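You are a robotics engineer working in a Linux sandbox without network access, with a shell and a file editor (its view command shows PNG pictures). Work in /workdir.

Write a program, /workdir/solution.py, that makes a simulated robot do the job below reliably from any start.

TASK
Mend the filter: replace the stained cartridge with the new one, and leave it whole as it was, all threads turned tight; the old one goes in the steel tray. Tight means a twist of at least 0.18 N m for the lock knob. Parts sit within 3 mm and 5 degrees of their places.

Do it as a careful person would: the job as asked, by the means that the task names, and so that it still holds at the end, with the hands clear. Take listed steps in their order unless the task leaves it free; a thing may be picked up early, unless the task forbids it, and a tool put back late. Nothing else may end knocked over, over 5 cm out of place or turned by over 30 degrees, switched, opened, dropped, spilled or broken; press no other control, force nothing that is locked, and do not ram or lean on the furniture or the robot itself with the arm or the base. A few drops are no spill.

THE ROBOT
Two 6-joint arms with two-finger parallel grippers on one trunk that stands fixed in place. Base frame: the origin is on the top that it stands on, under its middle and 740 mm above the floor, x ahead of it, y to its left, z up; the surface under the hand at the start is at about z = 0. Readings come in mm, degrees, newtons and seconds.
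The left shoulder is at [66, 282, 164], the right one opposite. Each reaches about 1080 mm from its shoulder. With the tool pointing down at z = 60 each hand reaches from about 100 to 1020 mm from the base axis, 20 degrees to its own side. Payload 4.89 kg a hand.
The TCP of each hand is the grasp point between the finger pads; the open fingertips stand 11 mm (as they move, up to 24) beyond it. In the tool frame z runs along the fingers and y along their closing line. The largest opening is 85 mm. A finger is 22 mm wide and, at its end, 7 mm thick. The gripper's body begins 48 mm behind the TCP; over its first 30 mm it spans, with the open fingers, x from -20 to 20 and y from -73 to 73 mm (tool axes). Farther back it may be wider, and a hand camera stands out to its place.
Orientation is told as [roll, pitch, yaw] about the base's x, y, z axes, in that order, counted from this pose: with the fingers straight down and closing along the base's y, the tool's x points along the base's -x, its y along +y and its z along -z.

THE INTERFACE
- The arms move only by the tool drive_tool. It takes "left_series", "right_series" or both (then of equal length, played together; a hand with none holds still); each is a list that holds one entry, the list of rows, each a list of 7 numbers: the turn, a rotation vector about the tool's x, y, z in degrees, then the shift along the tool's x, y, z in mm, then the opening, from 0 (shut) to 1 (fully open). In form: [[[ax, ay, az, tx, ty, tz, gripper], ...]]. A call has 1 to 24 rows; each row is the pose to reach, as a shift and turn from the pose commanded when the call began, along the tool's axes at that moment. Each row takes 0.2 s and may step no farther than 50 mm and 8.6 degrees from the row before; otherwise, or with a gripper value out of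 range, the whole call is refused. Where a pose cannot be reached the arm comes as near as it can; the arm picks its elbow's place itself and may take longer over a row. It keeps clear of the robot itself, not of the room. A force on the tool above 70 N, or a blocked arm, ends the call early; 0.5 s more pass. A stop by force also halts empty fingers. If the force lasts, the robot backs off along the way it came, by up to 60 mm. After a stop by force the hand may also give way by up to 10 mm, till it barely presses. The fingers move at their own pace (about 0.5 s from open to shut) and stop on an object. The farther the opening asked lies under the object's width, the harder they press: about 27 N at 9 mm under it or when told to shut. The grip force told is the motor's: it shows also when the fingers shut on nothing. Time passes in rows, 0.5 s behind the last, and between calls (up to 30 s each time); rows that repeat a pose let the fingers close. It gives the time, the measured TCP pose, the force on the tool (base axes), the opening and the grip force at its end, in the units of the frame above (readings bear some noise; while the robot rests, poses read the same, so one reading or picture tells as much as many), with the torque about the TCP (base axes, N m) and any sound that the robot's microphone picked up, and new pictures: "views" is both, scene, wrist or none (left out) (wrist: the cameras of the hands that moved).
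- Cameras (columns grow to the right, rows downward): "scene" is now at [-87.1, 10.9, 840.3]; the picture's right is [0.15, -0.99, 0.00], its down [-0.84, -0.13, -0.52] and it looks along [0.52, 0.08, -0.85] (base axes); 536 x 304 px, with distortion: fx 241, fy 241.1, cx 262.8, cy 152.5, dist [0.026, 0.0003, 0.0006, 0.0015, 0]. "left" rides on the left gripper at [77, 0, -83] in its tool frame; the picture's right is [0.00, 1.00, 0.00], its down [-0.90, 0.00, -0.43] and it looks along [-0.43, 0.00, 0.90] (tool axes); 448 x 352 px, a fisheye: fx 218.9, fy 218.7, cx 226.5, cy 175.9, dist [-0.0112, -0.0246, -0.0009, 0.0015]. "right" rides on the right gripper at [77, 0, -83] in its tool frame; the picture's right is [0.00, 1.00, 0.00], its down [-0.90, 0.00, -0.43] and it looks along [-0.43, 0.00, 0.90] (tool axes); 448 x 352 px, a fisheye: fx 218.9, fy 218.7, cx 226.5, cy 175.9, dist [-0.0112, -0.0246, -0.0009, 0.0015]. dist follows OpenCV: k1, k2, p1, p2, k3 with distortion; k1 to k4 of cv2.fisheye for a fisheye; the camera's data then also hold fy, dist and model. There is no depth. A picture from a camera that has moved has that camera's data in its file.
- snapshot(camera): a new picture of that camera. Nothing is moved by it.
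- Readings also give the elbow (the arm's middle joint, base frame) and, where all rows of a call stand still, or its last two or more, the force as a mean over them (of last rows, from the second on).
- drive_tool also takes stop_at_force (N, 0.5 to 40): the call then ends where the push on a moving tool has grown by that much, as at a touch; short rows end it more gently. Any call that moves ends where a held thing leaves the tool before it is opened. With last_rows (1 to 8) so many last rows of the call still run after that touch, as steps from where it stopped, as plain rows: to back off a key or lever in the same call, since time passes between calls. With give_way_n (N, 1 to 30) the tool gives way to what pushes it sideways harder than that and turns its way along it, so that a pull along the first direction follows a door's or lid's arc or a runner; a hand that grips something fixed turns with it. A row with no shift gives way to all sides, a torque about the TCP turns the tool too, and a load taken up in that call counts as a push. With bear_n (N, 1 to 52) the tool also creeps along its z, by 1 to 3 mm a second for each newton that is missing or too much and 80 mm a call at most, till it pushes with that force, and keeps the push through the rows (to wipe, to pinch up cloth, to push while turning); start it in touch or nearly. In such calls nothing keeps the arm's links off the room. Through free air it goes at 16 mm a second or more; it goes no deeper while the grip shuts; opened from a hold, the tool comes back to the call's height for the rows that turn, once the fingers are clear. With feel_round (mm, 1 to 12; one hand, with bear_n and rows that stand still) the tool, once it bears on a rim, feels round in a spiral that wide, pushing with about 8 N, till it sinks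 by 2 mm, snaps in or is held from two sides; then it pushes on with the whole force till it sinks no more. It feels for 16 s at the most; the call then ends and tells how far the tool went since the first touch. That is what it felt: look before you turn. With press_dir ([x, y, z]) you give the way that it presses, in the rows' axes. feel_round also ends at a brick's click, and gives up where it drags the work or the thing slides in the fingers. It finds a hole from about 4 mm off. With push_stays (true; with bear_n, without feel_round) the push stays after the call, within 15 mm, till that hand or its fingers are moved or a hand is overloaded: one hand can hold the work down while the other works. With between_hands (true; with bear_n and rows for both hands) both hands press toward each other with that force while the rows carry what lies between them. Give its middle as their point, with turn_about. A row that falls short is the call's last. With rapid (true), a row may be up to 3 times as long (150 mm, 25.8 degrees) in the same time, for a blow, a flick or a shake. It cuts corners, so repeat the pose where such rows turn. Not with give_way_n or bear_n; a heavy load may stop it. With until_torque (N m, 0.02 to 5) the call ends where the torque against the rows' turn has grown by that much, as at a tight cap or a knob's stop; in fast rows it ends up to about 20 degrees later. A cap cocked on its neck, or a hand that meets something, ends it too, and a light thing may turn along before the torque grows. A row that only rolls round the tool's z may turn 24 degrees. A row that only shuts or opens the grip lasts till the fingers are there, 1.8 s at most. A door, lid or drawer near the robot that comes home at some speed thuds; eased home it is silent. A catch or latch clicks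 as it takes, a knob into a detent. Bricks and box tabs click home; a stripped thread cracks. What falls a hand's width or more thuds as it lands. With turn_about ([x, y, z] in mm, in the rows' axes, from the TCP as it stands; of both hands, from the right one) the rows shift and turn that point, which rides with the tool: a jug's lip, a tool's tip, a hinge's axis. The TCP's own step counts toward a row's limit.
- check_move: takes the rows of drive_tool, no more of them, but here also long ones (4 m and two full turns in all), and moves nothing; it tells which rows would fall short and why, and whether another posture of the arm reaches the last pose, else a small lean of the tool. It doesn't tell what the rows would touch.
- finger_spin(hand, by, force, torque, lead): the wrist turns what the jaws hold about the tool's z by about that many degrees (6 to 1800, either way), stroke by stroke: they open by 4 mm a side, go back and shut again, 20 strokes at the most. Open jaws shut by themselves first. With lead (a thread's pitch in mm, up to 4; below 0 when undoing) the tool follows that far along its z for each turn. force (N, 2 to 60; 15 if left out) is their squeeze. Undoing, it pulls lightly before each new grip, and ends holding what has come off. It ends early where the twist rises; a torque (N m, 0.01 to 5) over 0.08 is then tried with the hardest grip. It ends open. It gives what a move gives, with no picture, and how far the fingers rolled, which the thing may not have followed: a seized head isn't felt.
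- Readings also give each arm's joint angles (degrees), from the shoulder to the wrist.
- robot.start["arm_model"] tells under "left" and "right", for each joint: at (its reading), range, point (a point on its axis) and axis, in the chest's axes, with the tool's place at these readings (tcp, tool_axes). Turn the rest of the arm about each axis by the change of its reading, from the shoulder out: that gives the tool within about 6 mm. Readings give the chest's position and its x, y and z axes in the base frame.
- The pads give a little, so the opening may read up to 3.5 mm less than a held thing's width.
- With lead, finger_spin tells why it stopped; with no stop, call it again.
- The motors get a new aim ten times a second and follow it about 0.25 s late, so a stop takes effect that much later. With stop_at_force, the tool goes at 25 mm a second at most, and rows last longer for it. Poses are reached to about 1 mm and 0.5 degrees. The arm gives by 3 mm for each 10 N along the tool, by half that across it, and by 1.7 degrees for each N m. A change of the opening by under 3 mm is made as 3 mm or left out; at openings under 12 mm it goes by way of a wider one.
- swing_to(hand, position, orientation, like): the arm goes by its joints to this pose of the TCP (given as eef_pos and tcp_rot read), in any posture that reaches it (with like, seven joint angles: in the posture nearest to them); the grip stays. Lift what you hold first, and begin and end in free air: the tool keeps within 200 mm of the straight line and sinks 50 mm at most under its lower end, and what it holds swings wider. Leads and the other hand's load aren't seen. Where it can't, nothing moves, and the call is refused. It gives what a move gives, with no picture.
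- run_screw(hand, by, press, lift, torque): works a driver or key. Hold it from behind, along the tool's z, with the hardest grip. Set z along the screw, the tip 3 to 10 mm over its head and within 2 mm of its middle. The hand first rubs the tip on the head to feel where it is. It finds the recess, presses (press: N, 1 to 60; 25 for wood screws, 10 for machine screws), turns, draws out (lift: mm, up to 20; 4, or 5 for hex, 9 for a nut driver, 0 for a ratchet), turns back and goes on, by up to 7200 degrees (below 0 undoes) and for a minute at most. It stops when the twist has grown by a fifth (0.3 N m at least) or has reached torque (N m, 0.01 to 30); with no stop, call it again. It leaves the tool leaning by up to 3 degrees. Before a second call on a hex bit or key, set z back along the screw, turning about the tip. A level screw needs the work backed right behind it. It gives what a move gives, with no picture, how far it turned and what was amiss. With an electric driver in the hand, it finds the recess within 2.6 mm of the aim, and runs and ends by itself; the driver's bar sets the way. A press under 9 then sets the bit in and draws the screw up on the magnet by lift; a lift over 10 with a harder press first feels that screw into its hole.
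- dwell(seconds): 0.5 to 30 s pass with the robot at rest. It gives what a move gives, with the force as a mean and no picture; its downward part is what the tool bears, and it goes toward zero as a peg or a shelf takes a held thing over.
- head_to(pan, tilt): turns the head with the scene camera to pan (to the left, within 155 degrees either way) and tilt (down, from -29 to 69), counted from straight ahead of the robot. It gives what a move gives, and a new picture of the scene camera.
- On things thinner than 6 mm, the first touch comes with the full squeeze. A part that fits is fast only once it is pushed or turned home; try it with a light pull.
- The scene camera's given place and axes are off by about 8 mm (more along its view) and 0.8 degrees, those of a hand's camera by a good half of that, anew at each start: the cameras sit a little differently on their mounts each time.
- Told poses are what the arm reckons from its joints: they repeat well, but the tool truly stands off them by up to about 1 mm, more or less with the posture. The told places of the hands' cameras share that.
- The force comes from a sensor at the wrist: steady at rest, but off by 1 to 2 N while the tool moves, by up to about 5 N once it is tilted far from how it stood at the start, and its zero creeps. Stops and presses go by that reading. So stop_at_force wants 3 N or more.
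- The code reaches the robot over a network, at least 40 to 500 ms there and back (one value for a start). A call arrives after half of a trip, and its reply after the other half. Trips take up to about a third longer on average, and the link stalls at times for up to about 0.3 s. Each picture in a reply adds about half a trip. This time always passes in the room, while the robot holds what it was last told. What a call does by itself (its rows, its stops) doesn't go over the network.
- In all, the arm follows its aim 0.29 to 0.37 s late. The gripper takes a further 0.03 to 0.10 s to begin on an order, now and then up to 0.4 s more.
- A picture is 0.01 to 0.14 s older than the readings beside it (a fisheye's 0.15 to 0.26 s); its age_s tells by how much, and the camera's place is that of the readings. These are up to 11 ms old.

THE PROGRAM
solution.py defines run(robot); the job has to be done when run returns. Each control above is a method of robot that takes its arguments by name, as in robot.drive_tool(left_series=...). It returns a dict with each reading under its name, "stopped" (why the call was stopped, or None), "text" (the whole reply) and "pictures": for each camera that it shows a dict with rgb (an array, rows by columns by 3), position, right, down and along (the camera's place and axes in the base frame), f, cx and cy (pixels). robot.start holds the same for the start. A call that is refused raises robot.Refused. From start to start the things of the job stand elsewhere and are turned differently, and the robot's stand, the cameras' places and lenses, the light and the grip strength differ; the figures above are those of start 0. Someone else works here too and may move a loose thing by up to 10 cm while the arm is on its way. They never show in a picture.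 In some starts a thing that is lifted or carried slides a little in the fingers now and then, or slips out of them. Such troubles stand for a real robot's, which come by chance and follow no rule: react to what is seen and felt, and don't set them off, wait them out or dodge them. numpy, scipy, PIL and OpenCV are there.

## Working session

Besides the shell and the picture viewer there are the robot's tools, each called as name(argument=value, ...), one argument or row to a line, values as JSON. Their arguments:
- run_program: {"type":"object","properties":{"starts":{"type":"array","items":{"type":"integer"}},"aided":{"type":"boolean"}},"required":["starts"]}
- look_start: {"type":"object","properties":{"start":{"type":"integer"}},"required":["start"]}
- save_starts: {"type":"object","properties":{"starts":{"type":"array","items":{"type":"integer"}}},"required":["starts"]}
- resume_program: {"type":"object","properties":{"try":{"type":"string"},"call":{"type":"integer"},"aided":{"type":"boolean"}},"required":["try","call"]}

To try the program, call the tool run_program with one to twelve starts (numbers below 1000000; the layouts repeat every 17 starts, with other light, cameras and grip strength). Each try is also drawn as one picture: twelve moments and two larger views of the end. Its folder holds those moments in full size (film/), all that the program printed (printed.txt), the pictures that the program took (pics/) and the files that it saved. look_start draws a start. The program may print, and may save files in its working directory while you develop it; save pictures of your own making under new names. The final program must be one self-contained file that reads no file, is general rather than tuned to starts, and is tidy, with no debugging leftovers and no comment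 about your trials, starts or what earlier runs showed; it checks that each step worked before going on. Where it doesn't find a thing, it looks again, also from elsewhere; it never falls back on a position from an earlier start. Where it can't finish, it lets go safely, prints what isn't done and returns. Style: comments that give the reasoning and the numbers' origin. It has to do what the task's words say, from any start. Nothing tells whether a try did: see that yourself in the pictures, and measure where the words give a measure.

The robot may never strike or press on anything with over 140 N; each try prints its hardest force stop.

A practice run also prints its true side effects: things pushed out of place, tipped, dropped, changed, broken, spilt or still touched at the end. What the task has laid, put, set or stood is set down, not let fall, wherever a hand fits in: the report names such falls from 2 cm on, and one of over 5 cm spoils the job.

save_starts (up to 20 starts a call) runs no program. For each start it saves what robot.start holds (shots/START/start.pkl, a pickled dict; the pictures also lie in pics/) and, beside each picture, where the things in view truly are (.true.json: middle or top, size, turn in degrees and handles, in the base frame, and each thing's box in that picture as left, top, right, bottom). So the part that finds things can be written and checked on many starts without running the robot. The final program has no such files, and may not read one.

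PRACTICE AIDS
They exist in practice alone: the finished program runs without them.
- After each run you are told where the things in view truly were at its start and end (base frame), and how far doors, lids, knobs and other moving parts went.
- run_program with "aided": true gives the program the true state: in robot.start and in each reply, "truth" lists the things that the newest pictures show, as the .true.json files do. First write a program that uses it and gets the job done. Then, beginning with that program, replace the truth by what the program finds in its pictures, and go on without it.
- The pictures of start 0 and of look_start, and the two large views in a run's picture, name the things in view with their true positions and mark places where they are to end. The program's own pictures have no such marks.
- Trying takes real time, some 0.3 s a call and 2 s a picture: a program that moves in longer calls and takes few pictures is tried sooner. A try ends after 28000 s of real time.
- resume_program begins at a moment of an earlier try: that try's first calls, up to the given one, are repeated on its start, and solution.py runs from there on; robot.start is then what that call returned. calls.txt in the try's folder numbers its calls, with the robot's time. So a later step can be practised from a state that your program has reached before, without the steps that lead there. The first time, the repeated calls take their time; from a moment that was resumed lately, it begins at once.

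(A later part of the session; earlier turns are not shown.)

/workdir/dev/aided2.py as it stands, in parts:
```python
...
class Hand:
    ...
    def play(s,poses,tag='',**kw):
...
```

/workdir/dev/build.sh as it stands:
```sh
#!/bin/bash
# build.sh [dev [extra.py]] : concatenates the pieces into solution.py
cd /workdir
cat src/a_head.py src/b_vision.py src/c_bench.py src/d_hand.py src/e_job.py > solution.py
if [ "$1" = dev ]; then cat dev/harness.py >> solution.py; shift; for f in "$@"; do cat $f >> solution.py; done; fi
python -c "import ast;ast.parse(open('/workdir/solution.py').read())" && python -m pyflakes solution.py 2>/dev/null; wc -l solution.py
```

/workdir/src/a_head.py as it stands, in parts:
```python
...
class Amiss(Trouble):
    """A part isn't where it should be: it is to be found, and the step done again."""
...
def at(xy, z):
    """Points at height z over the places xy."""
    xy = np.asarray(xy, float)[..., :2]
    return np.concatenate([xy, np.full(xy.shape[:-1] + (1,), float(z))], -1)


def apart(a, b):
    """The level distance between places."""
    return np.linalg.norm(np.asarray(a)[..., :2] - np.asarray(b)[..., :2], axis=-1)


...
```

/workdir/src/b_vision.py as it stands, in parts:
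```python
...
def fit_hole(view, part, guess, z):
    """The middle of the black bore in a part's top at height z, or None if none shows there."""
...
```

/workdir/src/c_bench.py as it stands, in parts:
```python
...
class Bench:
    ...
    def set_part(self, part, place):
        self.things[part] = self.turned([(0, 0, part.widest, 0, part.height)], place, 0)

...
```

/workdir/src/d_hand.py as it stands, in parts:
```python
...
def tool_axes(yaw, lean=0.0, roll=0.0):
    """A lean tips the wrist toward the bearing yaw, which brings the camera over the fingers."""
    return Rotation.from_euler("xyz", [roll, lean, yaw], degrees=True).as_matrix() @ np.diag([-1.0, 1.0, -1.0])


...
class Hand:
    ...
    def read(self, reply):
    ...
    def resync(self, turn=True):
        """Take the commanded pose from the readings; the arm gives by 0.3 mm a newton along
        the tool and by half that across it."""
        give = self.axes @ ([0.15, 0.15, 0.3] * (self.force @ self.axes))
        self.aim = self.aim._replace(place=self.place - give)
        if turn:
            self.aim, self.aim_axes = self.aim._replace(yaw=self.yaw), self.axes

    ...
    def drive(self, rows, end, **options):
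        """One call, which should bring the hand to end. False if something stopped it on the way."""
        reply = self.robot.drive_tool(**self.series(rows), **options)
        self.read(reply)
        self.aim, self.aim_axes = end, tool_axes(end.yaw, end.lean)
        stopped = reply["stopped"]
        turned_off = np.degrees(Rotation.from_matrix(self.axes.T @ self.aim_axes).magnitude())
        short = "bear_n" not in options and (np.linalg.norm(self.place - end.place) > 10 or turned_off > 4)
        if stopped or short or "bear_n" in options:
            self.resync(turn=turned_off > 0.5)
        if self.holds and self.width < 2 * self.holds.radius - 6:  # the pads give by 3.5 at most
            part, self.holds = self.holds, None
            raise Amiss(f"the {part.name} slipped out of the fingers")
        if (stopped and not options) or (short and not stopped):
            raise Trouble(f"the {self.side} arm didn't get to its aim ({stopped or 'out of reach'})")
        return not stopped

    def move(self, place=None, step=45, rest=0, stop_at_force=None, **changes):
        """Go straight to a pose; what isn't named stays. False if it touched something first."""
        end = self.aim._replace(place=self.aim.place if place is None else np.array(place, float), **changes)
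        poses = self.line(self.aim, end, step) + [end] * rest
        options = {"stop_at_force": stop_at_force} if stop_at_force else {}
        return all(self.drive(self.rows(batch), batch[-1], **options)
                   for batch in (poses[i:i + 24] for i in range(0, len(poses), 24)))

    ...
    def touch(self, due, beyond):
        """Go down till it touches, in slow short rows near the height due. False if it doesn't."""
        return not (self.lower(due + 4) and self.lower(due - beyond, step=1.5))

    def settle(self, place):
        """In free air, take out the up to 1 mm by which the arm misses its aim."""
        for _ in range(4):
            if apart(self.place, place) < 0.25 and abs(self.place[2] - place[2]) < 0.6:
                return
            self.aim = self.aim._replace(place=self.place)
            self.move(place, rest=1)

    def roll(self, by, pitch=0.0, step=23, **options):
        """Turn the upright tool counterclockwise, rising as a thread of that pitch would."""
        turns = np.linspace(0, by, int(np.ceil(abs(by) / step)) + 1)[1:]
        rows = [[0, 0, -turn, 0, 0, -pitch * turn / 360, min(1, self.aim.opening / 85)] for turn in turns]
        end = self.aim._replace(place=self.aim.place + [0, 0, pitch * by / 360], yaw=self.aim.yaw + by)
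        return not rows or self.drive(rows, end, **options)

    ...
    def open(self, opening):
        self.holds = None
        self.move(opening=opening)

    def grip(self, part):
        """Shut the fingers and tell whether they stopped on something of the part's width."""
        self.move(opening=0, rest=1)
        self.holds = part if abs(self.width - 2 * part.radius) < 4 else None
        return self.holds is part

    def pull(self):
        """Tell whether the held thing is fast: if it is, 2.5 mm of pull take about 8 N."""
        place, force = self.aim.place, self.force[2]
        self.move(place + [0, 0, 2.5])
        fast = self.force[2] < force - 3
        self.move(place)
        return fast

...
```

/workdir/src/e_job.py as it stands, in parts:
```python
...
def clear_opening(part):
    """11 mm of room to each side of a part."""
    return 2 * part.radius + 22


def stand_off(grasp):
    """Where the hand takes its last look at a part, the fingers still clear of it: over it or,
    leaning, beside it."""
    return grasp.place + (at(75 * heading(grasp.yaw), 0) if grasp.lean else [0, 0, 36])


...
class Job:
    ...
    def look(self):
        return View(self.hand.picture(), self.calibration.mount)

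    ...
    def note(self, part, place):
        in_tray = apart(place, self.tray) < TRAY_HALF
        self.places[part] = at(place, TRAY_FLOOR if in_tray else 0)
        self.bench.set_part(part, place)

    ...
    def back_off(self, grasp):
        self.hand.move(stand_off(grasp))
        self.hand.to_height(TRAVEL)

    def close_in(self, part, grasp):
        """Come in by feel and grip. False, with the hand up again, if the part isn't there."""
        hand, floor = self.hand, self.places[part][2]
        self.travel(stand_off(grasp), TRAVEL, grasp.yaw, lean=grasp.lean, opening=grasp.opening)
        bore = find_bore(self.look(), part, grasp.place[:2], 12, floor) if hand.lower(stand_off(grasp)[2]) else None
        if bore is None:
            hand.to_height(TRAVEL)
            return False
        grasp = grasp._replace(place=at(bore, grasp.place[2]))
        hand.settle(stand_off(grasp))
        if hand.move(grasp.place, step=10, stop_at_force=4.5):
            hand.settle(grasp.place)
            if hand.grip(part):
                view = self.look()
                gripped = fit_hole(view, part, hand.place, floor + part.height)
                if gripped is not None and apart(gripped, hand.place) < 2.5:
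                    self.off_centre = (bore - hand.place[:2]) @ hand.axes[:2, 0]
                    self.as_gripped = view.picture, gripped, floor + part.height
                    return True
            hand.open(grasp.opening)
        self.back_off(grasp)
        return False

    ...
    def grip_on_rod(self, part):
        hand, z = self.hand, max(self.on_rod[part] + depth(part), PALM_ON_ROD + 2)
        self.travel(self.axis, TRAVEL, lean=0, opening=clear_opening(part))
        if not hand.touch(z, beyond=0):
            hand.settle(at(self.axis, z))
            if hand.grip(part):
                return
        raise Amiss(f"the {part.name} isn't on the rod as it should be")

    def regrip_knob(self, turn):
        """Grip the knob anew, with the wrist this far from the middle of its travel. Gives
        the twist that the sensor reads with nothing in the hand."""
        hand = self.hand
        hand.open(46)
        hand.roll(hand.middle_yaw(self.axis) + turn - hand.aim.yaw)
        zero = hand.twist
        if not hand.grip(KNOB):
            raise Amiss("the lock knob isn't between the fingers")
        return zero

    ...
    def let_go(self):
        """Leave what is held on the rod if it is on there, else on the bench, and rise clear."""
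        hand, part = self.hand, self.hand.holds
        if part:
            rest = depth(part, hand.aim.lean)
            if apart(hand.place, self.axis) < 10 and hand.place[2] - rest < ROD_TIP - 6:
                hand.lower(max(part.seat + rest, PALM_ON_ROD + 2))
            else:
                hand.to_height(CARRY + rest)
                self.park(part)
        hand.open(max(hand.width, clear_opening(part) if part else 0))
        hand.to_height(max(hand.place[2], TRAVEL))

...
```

View /tmp/m.png

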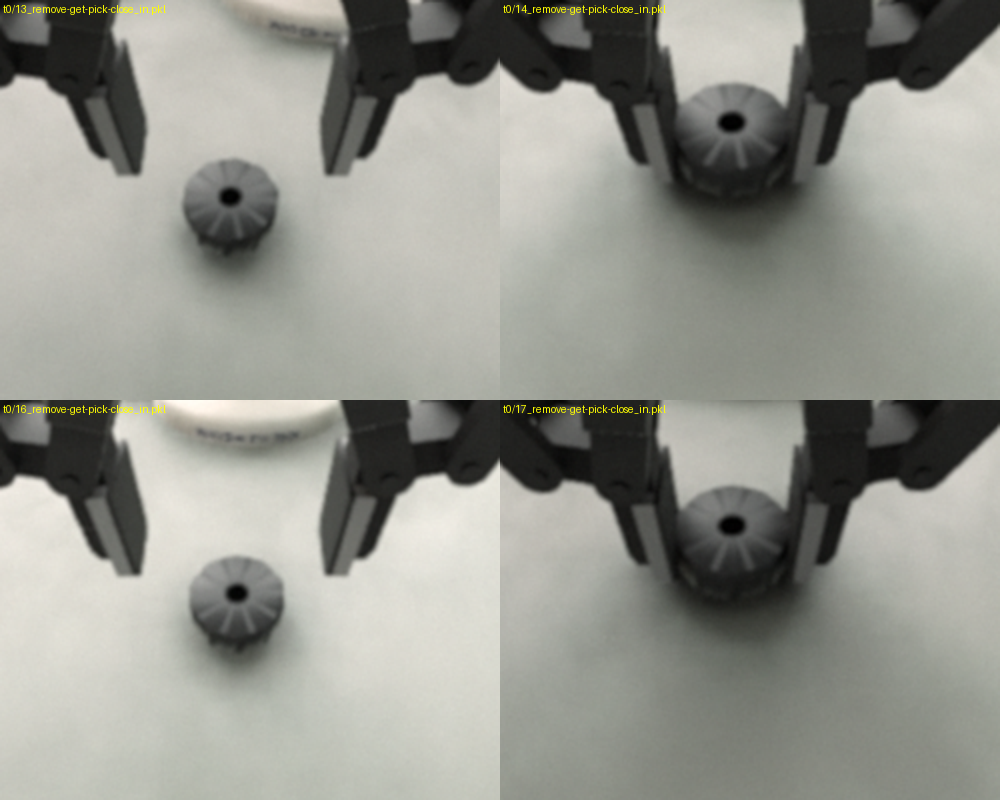

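```bash
cd /workdir && python - <<'EOF'
p='src/d_hand.py'; s=open(p).read()
old=s[s.index("    def settle("):s.index("    def roll(")]
s=s.replace(old,'''    def settle(self, place):
        """In free air, nudge the hand till it is within its joints' half millimetre of play."""
        for _ in range(3):
            self.move(place)
            if apart(self.place, place) < 0.55:
                return

''')
s=s.replace('''        self.read(reply)
        self.aim, self.aim_axes = end, tool_axes(end.yaw, end.lean)
''','''        self.read(reply)
        shifted = np.any(end.place != self.aim.place)
        self.aim, self.aim_axes = end, tool_axes(end.yaw, end.lean)
''')
s=s.replace('''            self.resync(turn=turned_off > 0.5)
''','''            self.resync(turn=turned_off > 0.5)
        elif shifted and np.linalg.norm(self.force) < 3:  # keeps aim from drifting off the true command
            self.aim = end._replace(place=end.place + 0.35 * (self.place - end.place))
''')
s=s.replace('''        """Tell whether the held thing is fast: if it is, 2.5 mm of pull take about 8 N."""''','''        """Tell whether the held thing is fast: if it is, 3 mm of pull take about 8 N."""''').replace("[0, 0, 2.5])","[0, 0, 3])")
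open(p,'w').write(s)
p='src/e_job.py'; s=open(p).read()
s=s.replace("self.bench.set_part(part, place)","self.bench.set_part(part, place[:2])")
s=s.replace("apart(gripped, hand.place) < 2.5","apart(gripped, hand.place) < 4")
s=s.replace("hand.open(max(hand.width, clear_opening(part) if part else 0))","hand.open(hand.width + 22)")
s=s.replace('''        hand.settle(stand_off(grasp))
        if hand.move(grasp.place, step=10, stop_at_force=4.5):
            hand.settle(grasp.place)
            if hand.grip(part):
                view = self.look()
                gripped = fit_hole(view, part, hand.place, floor + part.height)
                if gripped is not None and apart(gripped, hand.place) < 4:
                    self.off_centre = (bore - hand.place[:2]) @ hand.axes[:2, 0]
                    self.as_gripped = view.picture, gripped, floor + part.height
                    return True
            hand.open(grasp.opening)
''','''        hand.move(stand_off(grasp))
        if hand.move(grasp.place, step=10, stop_at_force=4.5):
            if hand.grip(part):
                view = self.look()
                gripped = fit_hole(view, part, hand.place, floor + part.height)
                if gripped is not None and apart(gripped, hand.place) < 4:
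                    self.off_centre = (bore - hand.place[:2]) @ hand.axes[:2, 0]
                    self.as_gripped = view.picture, gripped, floor + part.height
                    return True
            hand.open(grasp.opening)
''')
s=s.replace('''        if not hand.touch(z, beyond=0):
            hand.settle(at(self.axis, z))
            if hand.grip(part):
                return
        raise Amiss(f"the {part.name} isn't on the rod as it should be")''','''        if hand.touch(z, beyond=0) or not hand.grip(part):
            raise Amiss(f"the {part.name} isn't on the rod as it should be")''')
s=s.replace('''        hand.open(46)
        hand.settle(at(self.axis, hand.aim.place[2]))''','''        hand.open(46)
        hand.move(at(self.axis, hand.aim.place[2]))''')
open(p,'w').write(s)
EOF
dev/build.sh dev
```

```text
1156 solution.py
```

run_program(
  starts=[0,5,6],
  aided=true,
)

```text
start 0: the program crashed; ended at 272 s after 135 calls; force stops 0; side effects: filter old is still touched; picture: runs/017_start0/film.png
truly, at the start (base frame, mm): new cartridge middle [388.0, -69.0, 38.0], turned 160.0 degrees; filter housing middle [355.0, 70.0, 87.0], turned -90.0 degrees; lock knob middle [355.0, 70.0, 159.0], turned -90.0 degrees; stained cartridge middle [355.0, 70.0, 70.0], turned -90.0 degrees; filter scrap top [415.0, 242.0, 4.0], turned -86.0 degrees; leaflet middle [600.0, 51.0, 133.0], turned -89.0 degrees; steel tray middle [415.0, 242.0, 14.0], turned -86.0 degrees; enamel dish middle [415.0, -305.0, 25.0], turned -90.0 degrees
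truly, at the end (base frame, mm): new cartridge middle [388.0, -69.0, 38.0], turned 160.0 degrees; filter housing middle [175.0, 100.0, 63.0], turned -90.0 degrees; sealing collar middle [190.0, -140.0, 9.0], turned -90.0 degrees; lock knob middle [230.0, -30.0, 9.0], turned -105.0 degrees; stained cartridge middle [354.0, 70.0, 219.0], turned -90.0 degrees; filter scrap top [415.0, 242.0, 4.0], turned -86.0 degrees; leaflet middle [600.0, 51.0, 133.0], turned -89.0 degrees; steel tray middle [415.0, 242.0, 14.0], turned -86.0 degrees; leaflet middle [614.0, -520.0, 133.0], turned -90.0 degrees; enamel dish middle [415.0, -305.0, 25.0], turned -90.0 degrees; press frame middle [395.0, -520.0, 62.0], turned -90.0 degrees; cucumber piece middle [306.0, -305.0, 21.0], turned -90.0 degrees
Traceback (most recent call last):
  File "solution.py", line 1156, in run
    _run(_Proxy(robot))
    ~~~~^^^^^^^^^^^^^^^
  File "solution.py", line 1080, in run
    job.attempt(*steps[0][1:])
    ~~~~~~~~~~~^^^^^^^^^^^^^^^
  File "solution.py", line 1056, in attempt
    return step(part) if part else step()
           ~~~~^^^^^^
  File "solution.py", line 938, in discard
    pose = self.plan(part, at(self.tray, TRAY_FLOOR), [hand.aim.lean])
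  File "solution.py", line 1115, in _w
    r = fn(*a, **k); _log('   #', fn.__name__, _fmt(a), '->', _fmt(r)); return r
  File "solution.py", line 763, in plan
    grasp = Pose(foot + [0, 0, depth(part, lean)], yaw, lean, opening)
                               ~~~~~^^^^^^^^^^^^
  File "solution.py", line 607, in depth
    return part.grip[lean > 0] + fingertip(2 * part.radius) * down + 11 * aside
           ~~~~~~~~~^^^^^^^^^^
TypeError: tuple indices must be integers or slices, not numpy.bool

start 5: the program crashed; ended at 318 s after 178 calls; force stops 0; side effects: filter old is still touched; picture: runs/017_start5/film.png
truly, at the start (base frame, mm): new cartridge middle [218.0, 384.0, 38.0], turned -166.0 degrees; filter housing middle [305.0, 520.0, 87.0], turned -90.0 degrees; lock knob middle [305.0, 520.0, 159.0], turned -90.0 degrees; stained cartridge middle [305.0, 520.0, 70.0], turned -90.0 degrees; filter scrap top [227.0, 688.0, 4.0], turned -106.0 degrees; leaflet middle [528.0, 583.0, 133.0], turned -81.0 degrees; leaflet middle [564.0, -70.0, 133.0], turned -90.0 degrees; enamel dish middle [365.0, 145.0, 25.0], turned -90.0 degrees; press frame middle [345.0, -70.0, 62.0], turned -90.0 degrees; cucumber piece middle [256.0, 145.0, 21.0], turned -90.0 degrees
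truly, at the end (base frame, mm): new cartridge middle [345.0, 335.0, 38.0], turned -165.0 degrees; filter housing middle [110.0, 855.0, 63.0], turned -90.0 degrees; sealing collar middle [465.0, 270.0, 9.0], turned -90.0 degrees; lock knob middle [310.0, 840.0, 9.0], turned -150.0 degrees; stained cartridge middle [305.0, 519.0, 218.0], turned -90.0 degrees; filter scrap top [227.0, 688.0, 4.0], turned -106.0 degrees; leaflet middle [528.0, 583.0, 133.0], turned -81.0 degrees; steel tray middle [227.0, 688.0, 14.0], turned -106.0 degrees; leaflet middle [564.0, -70.0, 133.0], turned -90.0 degrees; enamel dish middle [365.0, 145.0, 25.0], turned -90.0 degrees; press frame middle [345.0, -70.0, 62.0], turned -90.0 degrees; cucumber piece middle [256.0, 145.0, 21.0], turned -90.0 degrees
Traceback (most recent call last):
  File "solution.py", line 1156, in run
    _run(_Proxy(robot))
    ~~~~^^^^^^^^^^^^^^^
  File "solution.py", line 1080, in run
    job.attempt(*steps[0][1:])
    ~~~~~~~~~~~^^^^^^^^^^^^^^^
  File "solution.py", line 1056, in attempt
    return step(part) if part else step()
           ~~~~^^^^^^
  File "solution.py", line 938, in discard
    pose = self.plan(part, at(self.tray, TRAY_FLOOR), [hand.aim.lean])
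  File "solution.py", line 1115, in _w
    r = fn(*a, **k); _log('   #', fn.__name__, _fmt(a), '->', _fmt(r)); return r
  File "solution.py", line 763, in plan
    grasp = Pose(foot + [0, 0, depth(part, lean)], yaw, lean, opening)
                               ~~~~~^^^^^^^^^^^^
  File "solution.py", line 607, in depth
    return part.grip[lean > 0] + fingertip(2 * part.radius) * down + 11 * aside
           ~~~~~~~~~^^^^^^^^^^
TypeError: tuple indices must be integers or slices, not numpy.bool

start 6: the program crashed; ended at 89 s after 40 calls; force stops 0; side effects: filter new is still touched; picture: runs/017_start6/film.png
truly, at the start (base frame, mm): new cartridge middle [427.0, -35.0, 38.0], turned 107.0 degrees; filter housing middle [355.0, 70.0, 87.0], turned -90.0 degrees; lock knob middle [355.0, 70.0, 159.0], turned -90.0 degrees; stained cartridge middle [355.0, 70.0, 70.0], turned -90.0 degrees; filter scrap top [278.0, 292.0, 4.0], turned -83.0 degrees; leaflet middle [603.0, 120.0, 133.0], turned -89.0 degrees
truly, at the end (base frame, mm): new cartridge middle [371.0, -85.0, 219.0], turned 107.0 degrees; filter housing middle [355.0, 70.0, 87.0], turned -90.0 degrees; sealing collar middle [355.0, 70.0, 116.0], turned -90.0 degrees; lock knob middle [355.0, 70.0, 159.0], turned -90.0 degrees; stained cartridge middle [355.0, 70.0, 70.0], turned -90.0 degrees; filter scrap top [278.0, 292.0, 4.0], turned -83.0 degrees; enamel dish middle [415.0, -305.0, 25.0], turned -90.0 degrees; cucumber piece middle [306.0, -305.0, 21.0], turned -90.0 degrees; cucumber piece middle [244.0, -305.0, 21.0], turned -90.0 degrees; bamboo board middle [275.0, -305.0, 5.0], turned -90.0 degrees; leaflet middle [603.0, 120.0, 133.0], turned -89.0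 degrees; leaflet middle [614.0, -520.0, 133.0], turned -90.0 degrees; press frame middle [395.0, -520.0, 62.0], turned -90.0 degrees
Traceback (most recent call last):
  File "solution.py", line 1156, in run
    _run(_Proxy(robot))
    ~~~~^^^^^^^^^^^^^^^
  File "solution.py", line 1080, in run
    job.attempt(*steps[0][1:])
    ~~~~~~~~~~~^^^^^^^^^^^^^^^
  File "solution.py", line 1056, in attempt
    return step(part) if part else step()
           ~~~~^^^^^^
  File "solution.py", line 860, in bring_out
    self.park(part)
    ~~~~~~~~~^^^^^^
  File "solution.py", line 851, in park
    pose = self.plan(part, at(place, 0), [hand.aim.lean])
  File "solution.py", line 1115, in _w
    r = fn(*a, **k); _log('   #', fn.__name__, _fmt(a), '->', _fmt(r)); return r
  File "solution.py", line 763, in plan
    grasp = Pose(foot + [0, 0, depth(part, lean)], yaw, lean, opening)
                               ~~~~~^^^^^^^^^^^^
  File "solution.py", line 607, in depth
    return part.grip[lean > 0] + fingertip(2 * part.radius) * down + 11 * aside
           ~~~~~~~~~^^^^^^^^^^
TypeError: tuple indices must be integers or slices, not numpy.bool
```

```bash
cd /workdir && python - <<'EOF'
p='src/e_job.py'; s=open(p).read()
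s=s.replace("part.grip[lean > 0]","part.grip[1 if lean else 0]")
open(p,'w').write(s)
EOF
dev/build.sh dev; grep -v "regrip\|unscrew\|PIC\|fit_knob" runs/017_start5/log.txt | cut -c1-210 | sed -n 28,130p; grep -h "## \|PRINT" runs/017_start[06]/log.txt | cut -c1-200
```

```text
1156 solution.py
   # spout_bearing [[] [304.5  519.81]] -> 3.00
   # find_tray [[] True] -> [0.67 [223.5  690.81] 75]
   # find_upright [new cartridge [304.5  519.81] 450] -> [[0.52 [219.   381.81]]]
   # find_upright [new cartridge [304.5  519.81] 450] -> [[0.70 [219.   383.31]]]
   # find_upright [new cartridge [304.5  519.81] 450] -> [[0.74 [217.5  381.81]] [0.32 [186.   374.31]]]
   # find_upright [new cartridge [304.5  519.81] 450] -> [[0.74 [216.   383.31]] [0.30 [145.5  935.31]]]
   # find_upright [new cartridge [304.5  519.81] 450] -> [[0.78 [217.5  383.31]]]
   # find_upright [new cartridge [304.5  519.81] 450] -> [[0.41 [219.   384.81]]]
   # note [new cartridge [217.85 382.98]] -> None
   ## survey [] None None
  27 bring_out/plan/can_reach left hand would fall short: row 10, 11, 12, 13, 14 (row 10: the arm would meet the robot's body; short by 26.0
  28 bring_out/plan/can_reach left hand would fall short: row 9, 10, 11, 12, 13 (row 9: the arm would meet the robot's body; short by 24.0 m
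  29 bring_out/plan/can_reach left hand would fall short: row 9, 10, 11, 12, 13, 14, 15 (row 9: the arm would meet the robot's body; short b
  30 bring_out/plan/can_reach left hand would fall short: row 9, 10, 11, 12, 13, 14, 15 (row 9: the arm would meet the robot's body; short b
  31 bring_out/plan/can_reach left hand would fall short: row 11, 12, 13, 14, 15, 16 (row 11: the arm would meet the robot's body; short by 
   # plan [new cartridge [217.85 382.98   0.  ] [0]] -> None
  32 bring_out/pick/locate/look_from/travel t=44.5 p=[323.0, 358.6, 315.4] r=[0.2, 0.1, 0.0] F=[-0.3, 0.0, -0.2] M=0.01 w=85.2  
  33 bring_out/pick/locate/look_from/look/picture t=45.4 p=[322.9, 358.9, 315.3] r=[-0.1, 0.1, 0.0] F=[-0.1, 0.2, -0.3] M=0.01 w=85.2  
   # find_upright [new cartridge [217.85 382.98] 130] -> [[0.73 [218.35 381.98]]]
   # note [new cartridge [218.35 381.98]] -> None
  34 bring_out/pick/plan/can_reach left hand would fall short: row 11, 12, 13, 14 (row 11: the arm would meet the robot's body; short by 2.0 mm a
  35 bring_out/pick/plan/can_reach left hand would fall short: row 4, 5, 6, 7, 8, 9 (row 4: the arm would meet the robot's body; short by 9.0 mm 
  36 bring_out/pick/plan/can_reach left hand would fall short: row 10, 11, 12, 13 (row 10: the arm would meet the robot's body; short by 2.0 mm a
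  37 bring_out/pick/plan/can_reach left hand would fall short: row 4, 5, 6, 7, 8, 9 (row 4: the arm would meet the robot's body; short by 9.0 mm 
  38 bring_out/pick/plan/can_reach left hand would fall short: row 13, 14, 15, 16 (row 13: the arm would meet the robot's body; short by 3.0 mm a
  39 bring_out/pick/plan/can_reach every row is in reach
   # plan [new cartridge [218.35 381.98   0.  ]] -> Pose([218.35 381.98  63.34],-12,30,76)
  40 bring_out/pick/close_in/travel t=52.1 p=[292.2, 366.2, 240.3] r=[0.0, 29.9, -12.1] F=[-1.8, 0.1, 0.9] M=0.02 w=76.3  
  41 bring_out/pick/close_in/lower t=59.5 p=[292.4, 366.4, 80.6] r=[0.0, 29.8, -12.0] F=[-2.2, -0.2, 0.6] M=-0.02 w=76.3 TOUCH 
  42 bring_out/pick/close_in t=61.0 p=[292.2, 366.3, 239.9] r=[0.0, 29.5, -12.0] F=[-2.1, 0.1, 0.8] M=-0.01 w=76.3  
   ## close_in [new cartridge Pose([218.35 381.98  63.34],-12,30,76)] 0.00 False
  43 bring_out/pick/locate/look_from/travel t=62.1 p=[292.1, 366.3, 315.2] r=[0.0, 29.5, -12.0] F=[-1.8, -0.2, 1.0] M=-0.04 w=76.3  
  44 bring_out/pick/locate/look_from/travel t=63.8 p=[322.3, 356.8, 315.8] r=[0.1, 0.0, -0.3] F=[-0.2, -0.3, -0.2] M=0.01 w=85.2  
  45 bring_out/pick/locate/look_from/look/picture t=64.7 p=[322.3, 356.5, 315.4] r=[0.1, 0.0, -0.3] F=[-0.1, -0.3, -0.4] M=0.01 w=85.2  
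   # find_upright [new cartridge [218.35 381.98] 130] -> [[0.81 [272.85 382.48]]]
   # note [new cartridge [272.85 382.48]] -> None
  46 bring_out/pick/plan/can_reach every row is in reach
   # plan [new cartridge [272.85 382.48   0.  ]] -> Pose([272.85 382.48  87.  ],3,0,76)
  47 bring_out/pick/close_in/travel t=67.2 p=[272.4, 381.9, 240.0] r=[-0.1, 0.0, 2.7] F=[-0.1, 0.4, -0.2] M=0.01 w=76.3  
  48 bring_out/pick/close_in/lower t=72.6 p=[272.9, 382.6, 123.0] r=[-0.1, 0.1, 2.8] F=[0.1, 0.1, 0.3] M=0.01 w=76.3  
  49 bring_out/pick/close_in/look/picture t=73.5 p=[273.0, 382.6, 122.9] r=[0.0, 0.1, 2.8] F=[-0.1, 0.3, 0.4] M=0.01 w=76.3  
   # find_upright [new cartridge [272.85 382.48] 12 0.00] -> [[0.51 [271.35 382.48]]]
   # fit_hole [new cartridge [272.85 382.48] 75.00] -> [273.91 382.95]
  50 bring_out/pick/close_in t=74.5 p=[274.1, 382.8, 122.7] r=[-0.1, 0.1, 2.8] F=[-0.1, 0.3, -0.1] M=0.02 w=76.3  
  51 bring_out/pick/close_in t=76.7 p=[274.1, 383.3, 87.2] r=[0.0, 0.1, 2.8] F=[0.0, 0.0, 0.3] M=0.03 w=76.3  
  52 bring_out/pick/close_in/grip t=78.6 p=[273.9, 382.6, 87.5] r=[0.0, 0.0, 2.8] F=[-0.7, -0.4, 3.3] M=0.01 w=52.7  
  53 bring_out/pick/close_in/look/picture t=79.5 p=[273.9, 382.6, 87.5] r=[0.0, 0.0, 2.8] F=[-0.6, -0.2, 3.2] M=0.01 w=52.7  
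   # fit_hole [new cartridge [273.9 382.6  87.5] 75.00] -> [274.56 382.78]
   ## close_in [new cartridge Pose([272.85 382.48  87.  ],3,0,76)] -0.02 True
  54 bring_out/pick t=81.4 p=[273.1, 382.9, 268.5] r=[-0.1, 0.1, 2.8] F=[0.3, 0.2, -0.7] M=0.0 w=52.7  
  55 bring_out/park/plan/can_reach every row is in reach
   # plan [new cartridge [344.5  334.81   0.  ] [0]] -> Pose([344.5  334.81  87.  ],3,0,76)
  56 bring_out/park/set_down/travel t=83.6 p=[344.1, 334.4, 269.1] r=[0.0, 0.1, 2.7] F=[-0.2, -0.1, -0.8] M=0.02 w=52.7  
  57 bring_out/park/set_down/lower t=91.2 p=[344.7, 334.8, 99.3] r=[0.0, 0.0, 2.8] F=[0.3, 0.0, -0.9] M=0.02 w=52.7  
  58 bring_out/park/set_down t=92.0 p=[344.6, 334.8, 99.4] r=[0.0, 0.0, 2.8] F=[0.3, 0.1, -0.8] M=0.02 w=52.7  
  59 bring_out/park/set_down/touch/lower t=93.1 p=[344.7, 334.8, 90.7] r=[0.0, 0.0, 2.8] F=[-0.3, 0.0, -0.4] M=0.03 w=52.7  
  60 bring_out/park/set_down/touch/lower t=94.7 p=[344.3, 334.6, 87.6] r=[0.0, 0.0, 2.8] F=[0.6, -0.1, 0.2] M=0.03 w=52.7 TOUCH 
   # note [new cartridge [344.3 334.6  87.6]] -> None
  61 bring_out/park/set_down/open t=95.8 p=[344.3, 334.6, 87.5] r=[0.0, 0.0, 2.8] F=[0.6, 0.0, -0.1] M=0.03 w=76.0  
  62 bring_out/park/set_down t=96.7 p=[344.4, 334.6, 123.2] r=[0.0, -0.1, 2.8] F=[0.0, -0.1, 0.1] M=0.0 w=76.0  
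  63 bring_out/park/set_down/look/picture t=97.6 p=[344.6, 334.7, 122.9] r=[0.0, 0.0, 2.8] F=[0.2, -0.2, 0.0] M=-0.01 w=76.0  
   # find_upright [new cartridge [344.3 334.6] 15 0.00] -> [[0.45 [342.8 334.6]]]
   # fit_hole [new cartridge [344.3 334.6] 75.00] -> [344.55 334.61]
   # note [new cartridge [344.55 334.61]] -> None
  64 remove/get/take_off/grip_on_rod/travel t=99.1 p=[344.4, 335.2, 240.0] r=[0.0, -0.1, 2.8] F=[-0.1, -0.2, -0.5] M=0.02 w=76.0  
  65 remove/get/take_off/grip_on_rod/travel t=100.7 p=[304.7, 519.8, 239.8] r=[-0.2, -0.1, 2.8] F=[-0.1, 0.0, -0.3] M=0.01 w=54.9  
  66 remove/get/take_off/grip_on_rod/touch/lower t=103.8 p=[304.9, 520.2, 179.8] r=[0.0, -0.1, 2.8] F=[-0.3, -0.1, 0.6] M=0.01 w=54.9  
  67 remove/get/take_off/grip_on_rod/touch/lower t=105.1 p=[304.8, 520.1, 175.8] r=[0.0, 0.0, 2.8] F=[0.3, 0.3, 0.4] M=0.01 w=54.9  
  68 remove/get/take_off/grip_on_rod/grip t=106.4 p=[304.8, 520.1, 176.2] r=[0.0, -0.1, 2.8] F=[0.3, 0.2, 0.7] M=0.02 w=34.1  
  75 remove/get/take_off/centre_on_knob/open t=115.1 p=[305.1, 520.2, 176.5] r=[0.0, -0.1, -37.6] F=[0.3, -0.1, 0.3] M=0.02 w=45.6  
  76 remove/get/take_off/centre_on_knob t=116.0 p=[305.1, 520.2, 176.5] r=[0.0, -0.1, -37.6] F=[0.4, 0.2, 0.3] M=0.02 w=45.6  
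   ## centre_on_knob [] [305.18 520.14] None
 119 remove/get/take_off t=198.9 p=[304.9, 519.9, 208.0] r=[0.2, 0.1, -145.4] F=[0.4, 0.3, -0.4] M=0.01 w=34.1  
 120 remove/park/plan/can_reach left hand would fall short: row 13, 14, 15, 16, 17 (row 13: joint 6 at its end (1 is at the shoulder); short b
 121 remove/park/plan/can_reach left hand would fall short: row 13, 14, 15, 16, 17, 18 (row 13: joint 6 at its end (1 is at the shoulder); sho
 122 remove/park/plan/can_reach left hand would fall short: row 13, 14, 15, 16 (row 13: joint 6 at its end (1 is at the shoulder); short by 10
 123 remove/park/plan/can_reach left hand would fall short: row 13, 14, 15, 16, 17, 18, 19 (row 13: joint 6 at its end (1 is at the shoulder);
 124 remove/park/plan/can_reach left hand would fall short: row 13, 14, 15 (row 13: joint 6 at its end (1 is at the shoulder); short by 16.0 m
 125 remove/park/plan/can_reach left hand would fall short: row 13, 14, 15, 16, 17, 18, 19, 20 (row 13: joint 6 at its end (1 is at the should
 126 remove/park/plan/can_reach every row is in reach
   # plan [lock knob [309.5  839.81   0.  ] [0]] -> Pose([309.5  839.81  26.  ],48,0,55)
 127 remove/park/set_down/travel t=205.7 p=[310.1, 840.7, 208.2] r=[-0.1, -0.1, 47.9] F=[0.4, -0.5, -0.4] M=0.03 w=34.1  
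 128 remove/park/set_down/lower t=213.2 p=[309.8, 840.1, 38.1] r=[-0.1, -0.1, 48.1] F=[-0.2, 0.4, 0.0] M=0.02 w=34.1  
 129 remove/park/set_down t=214.1 p=[309.8, 840.1, 38.0] r=[-0.1, -0.1, 48.1] F=[-0.1, 0.3, -0.1] M=0.03 w=34.1  
 130 remove/park/set_down/touch/lower t=215.1 p=[309.6, 839.3, 29.7] r=[-0.1, -0.1, 48.1] F=[0.1, 0.5, 0.0] M=0.02 w=34.1  
 131 remove/park/set_down/touch/lower t=216.8 p=[309.9, 839.7, 26.6] r=[-0.1, -0.1, 48.1] F=[0.4, 0.2, 0.4] M=0.03 w=34.1 TOUCH 
   # note [lock knob [309.9 839.7  26.6]] -> None
 132 remove/park/set_down/open t=217.9 p=[309.9, 839.7, 26.6] r=[-0.1, -0.1, 48.1] F=[0.2, 0.3, -0.2] M=0.03 w=54.9  
 133 remove/park/set_down t=218.8 p=[309.8, 839.7, 62.4] r=[0.0, -0.2, 48.1] F=[-0.3, -0.4, -0.8] M=0.02 w=54.9  
 134 remove/park/set_down/look/picture t=219.7 p=[309.8, 839.7, 62.0] r=[-0.1, -0.1, 48.1] F=[-0.1, -0.4, -0.6] M=0.01 w=54.9  
   # find_upright [lock knob [309.9 839.7] 15 0.00] -> [[0.61 [308.4 839.7]]]
   # fit_hole [lock knob [309.9 839.7] 18.00] -> [309.67 839.35]
   # note [lock knob [309.67 839.35]] -> None
 135 remove/get/take_off/grip_on_rod/travel t=221.3 p=[309.3, 839.9, 240.7] r=[0.0, -0.2, 48.1] F=[0.3, 0.3, -0.5] M=0.02 w=54.9  
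 136 remove/get/take_off/grip_on_rod/travel t=223.8 p=[304.1, 519.7, 239.5] r=[0.0, -0.1, 3.1] F=[0.2, 0.2, 0.3] M=0.01 w=64.8  
 137 remove/get/take_off/grip_on_rod/touch/lower t=227.7 p=[304.7, 520.5, 161.2] r=[0.0, 0.0, 3.1] F=[0.0, 0.0, -0.1] M=0.01 w=64.8  
 138 remove/get/take_off/grip_on_rod/touch/lower t=229.0 p=[304.6, 520.2, 157.1] r=[0.1, 0.0, 3.1] F=[0.3, 0.3, -0.1] M=0.03 w=64.8  
 139 remove/get/take_off/grip_on_rod/grip t=230.9 p=[304.6, 520.2, 157.4] r=[0.0, -0.1, 3.1] F=[-0.3, -0.7, 3.1] M=0.0 w=41.9  
 140 remove/get/take_off t=237.9 p=[304.3, 519.9, 314.6] r=[0.0, -0.1, 3.1] F=[0.5, 0.2, -1.4] M=0.0 w=41.9  
 141 remove/park/plan/can_reach every row is in reach
   # plan [housing [109.5  854.81   0.  ] [0]] -> Pose([109.5  854.81 132.97],3,0,64)
 142 remove/park/set_down/travel t=241.5 p=[109.7, 854.9, 314.2] r=[0.0, -0.1, 3.1] F=[0.3, -0.2, -1.9] M=0.01 w=41.9  
 143 remove/park/set_down/lower t=249.0 p=[110.0, 854.9, 145.1] r=[0.0, -0.1, 3.1] F=[0.0, 0.6, -1.5] M=0.02 w=41.9  
   ## solve [] [-2.71  0.28  0.19  0.02  0.05 -0.  ] ['[354.39  70.07 168.  ]'] n=5 None
   ## survey [] None None
   ## centre_on_knob [] [354.87  69.7 ] None
   ## solve [] [-2.53  1.25 -6.6  -0.08  0.11  0.03] ['[354.37  69.94 168.  ]', '[175.43  99.93 126.  ]'] n=9 None
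   ## solve [] [-3.05  3.62  0.32  0.11  0.06 -0.  ] ['[353.7  70.2 168. ]'] n=5 None
   ## survey [] None None
   ## close_in [new cartridge Pose([425.83 -34.3   62.67],-138,42,76)] -0.12 True
```

run_program(
  starts=[0,6],
  aided=true,
)

```text
start 0: the program ran to its end; ended at 635 s after 327 calls; force stops 0; side effects: none; picture: runs/018_start0/film.png
truly, at the start (base frame, mm): new cartridge middle [388.0, -69.0, 38.0], turned 160.0 degrees; filter housing middle [355.0, 70.0, 87.0], turned -90.0 degrees; lock knob middle [355.0, 70.0, 159.0], turned -90.0 degrees; stained cartridge middle [355.0, 70.0, 70.0], turned -90.0 degrees; filter scrap top [415.0, 242.0, 4.0], turned -86.0 degrees; leaflet middle [600.0, 51.0, 133.0], turned -89.0 degrees; steel tray middle [415.0, 242.0, 14.0], turned -86.0 degrees; enamel dish middle [415.0, -305.0, 25.0], turned -90.0 degrees
truly, at the end (base frame, mm): new cartridge middle [355.0, 70.0, 70.0], turned 145.0 degrees; filter housing middle [356.0, 70.0, 87.0], turned -100.0 degrees; lock knob middle [355.0, 70.0, 159.0], turned -144.0 degrees; stained cartridge middle [414.0, 241.0, 42.0], turned -90.0 degrees; filter scrap top [415.0, 242.0, 4.0], turned -86.0 degrees; leaflet middle [600.0, 51.0, 133.0], turned -89.0 degrees; steel tray middle [415.0, 242.0, 14.0], turned -86.0 degrees; leaflet middle [614.0, -520.0, 133.0], turned -90.0 degrees; enamel dish middle [415.0, -305.0, 25.0], turned -90.0 degrees; press frame middle [395.0, -520.0, 62.0], turned -90.0 degrees; cucumber piece middle [306.0, -305.0, 21.0], turned -90.0 degrees; cucumber piece middle [244.0, -305.0, 21.0], turned -90.0 degrees
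Trying again: the sealing collar slipped out of the fingers.
Done: the filter is whole and tight, with the new cartridge in it and the old one in the tray.

start 6: the program ran to its end; ended at 658 s after 310 calls; force stops 0; side effects: none; picture: runs/018_start6/film.png
truly, at the start (base frame, mm): new cartridge middle [427.0, -35.0, 38.0], turned 107.0 degrees; filter housing middle [355.0, 70.0, 87.0], turned -90.0 degrees; lock knob middle [355.0, 70.0, 159.0], turned -90.0 degrees; stained cartridge middle [355.0, 70.0, 70.0], turned -90.0 degrees; filter scrap top [278.0, 292.0, 4.0], turned -83.0 degrees; leaflet middle [603.0, 120.0, 133.0], turned -89.0 degrees
truly, at the end (base frame, mm): new cartridge middle [356.0, 70.0, 70.0], turned -148.0 degrees; filter housing middle [355.0, 70.0, 87.0], turned -90.0 degrees; lock knob middle [355.0, 70.0, 159.0], turned -139.0 degrees; stained cartridge middle [276.0, 295.0, 42.0], turned -90.0 degrees; filter scrap top [278.0, 292.0, 4.0], turned -83.0 degrees; leaflet middle [603.0, 120.0, 133.0], turned -89.0 degrees; steel tray middle [278.0, 292.0, 14.0], turned -83.0 degrees; leaflet middle [614.0, -520.0, 133.0], turned -90.0 degrees; enamel dish middle [415.0, -305.0, 25.0], turned -90.0 degrees; press frame middle [395.0, -520.0, 62.0], turned -90.0 degrees; cucumber piece middle [306.0, -305.0, 21.0], turned -90.0 degrees; cucumber piece middle [244.0, -305.0, 21.0], turned -90.0 degrees
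Done: the filter is whole and tight, with the new cartridge in it and the old one in the tray.
```

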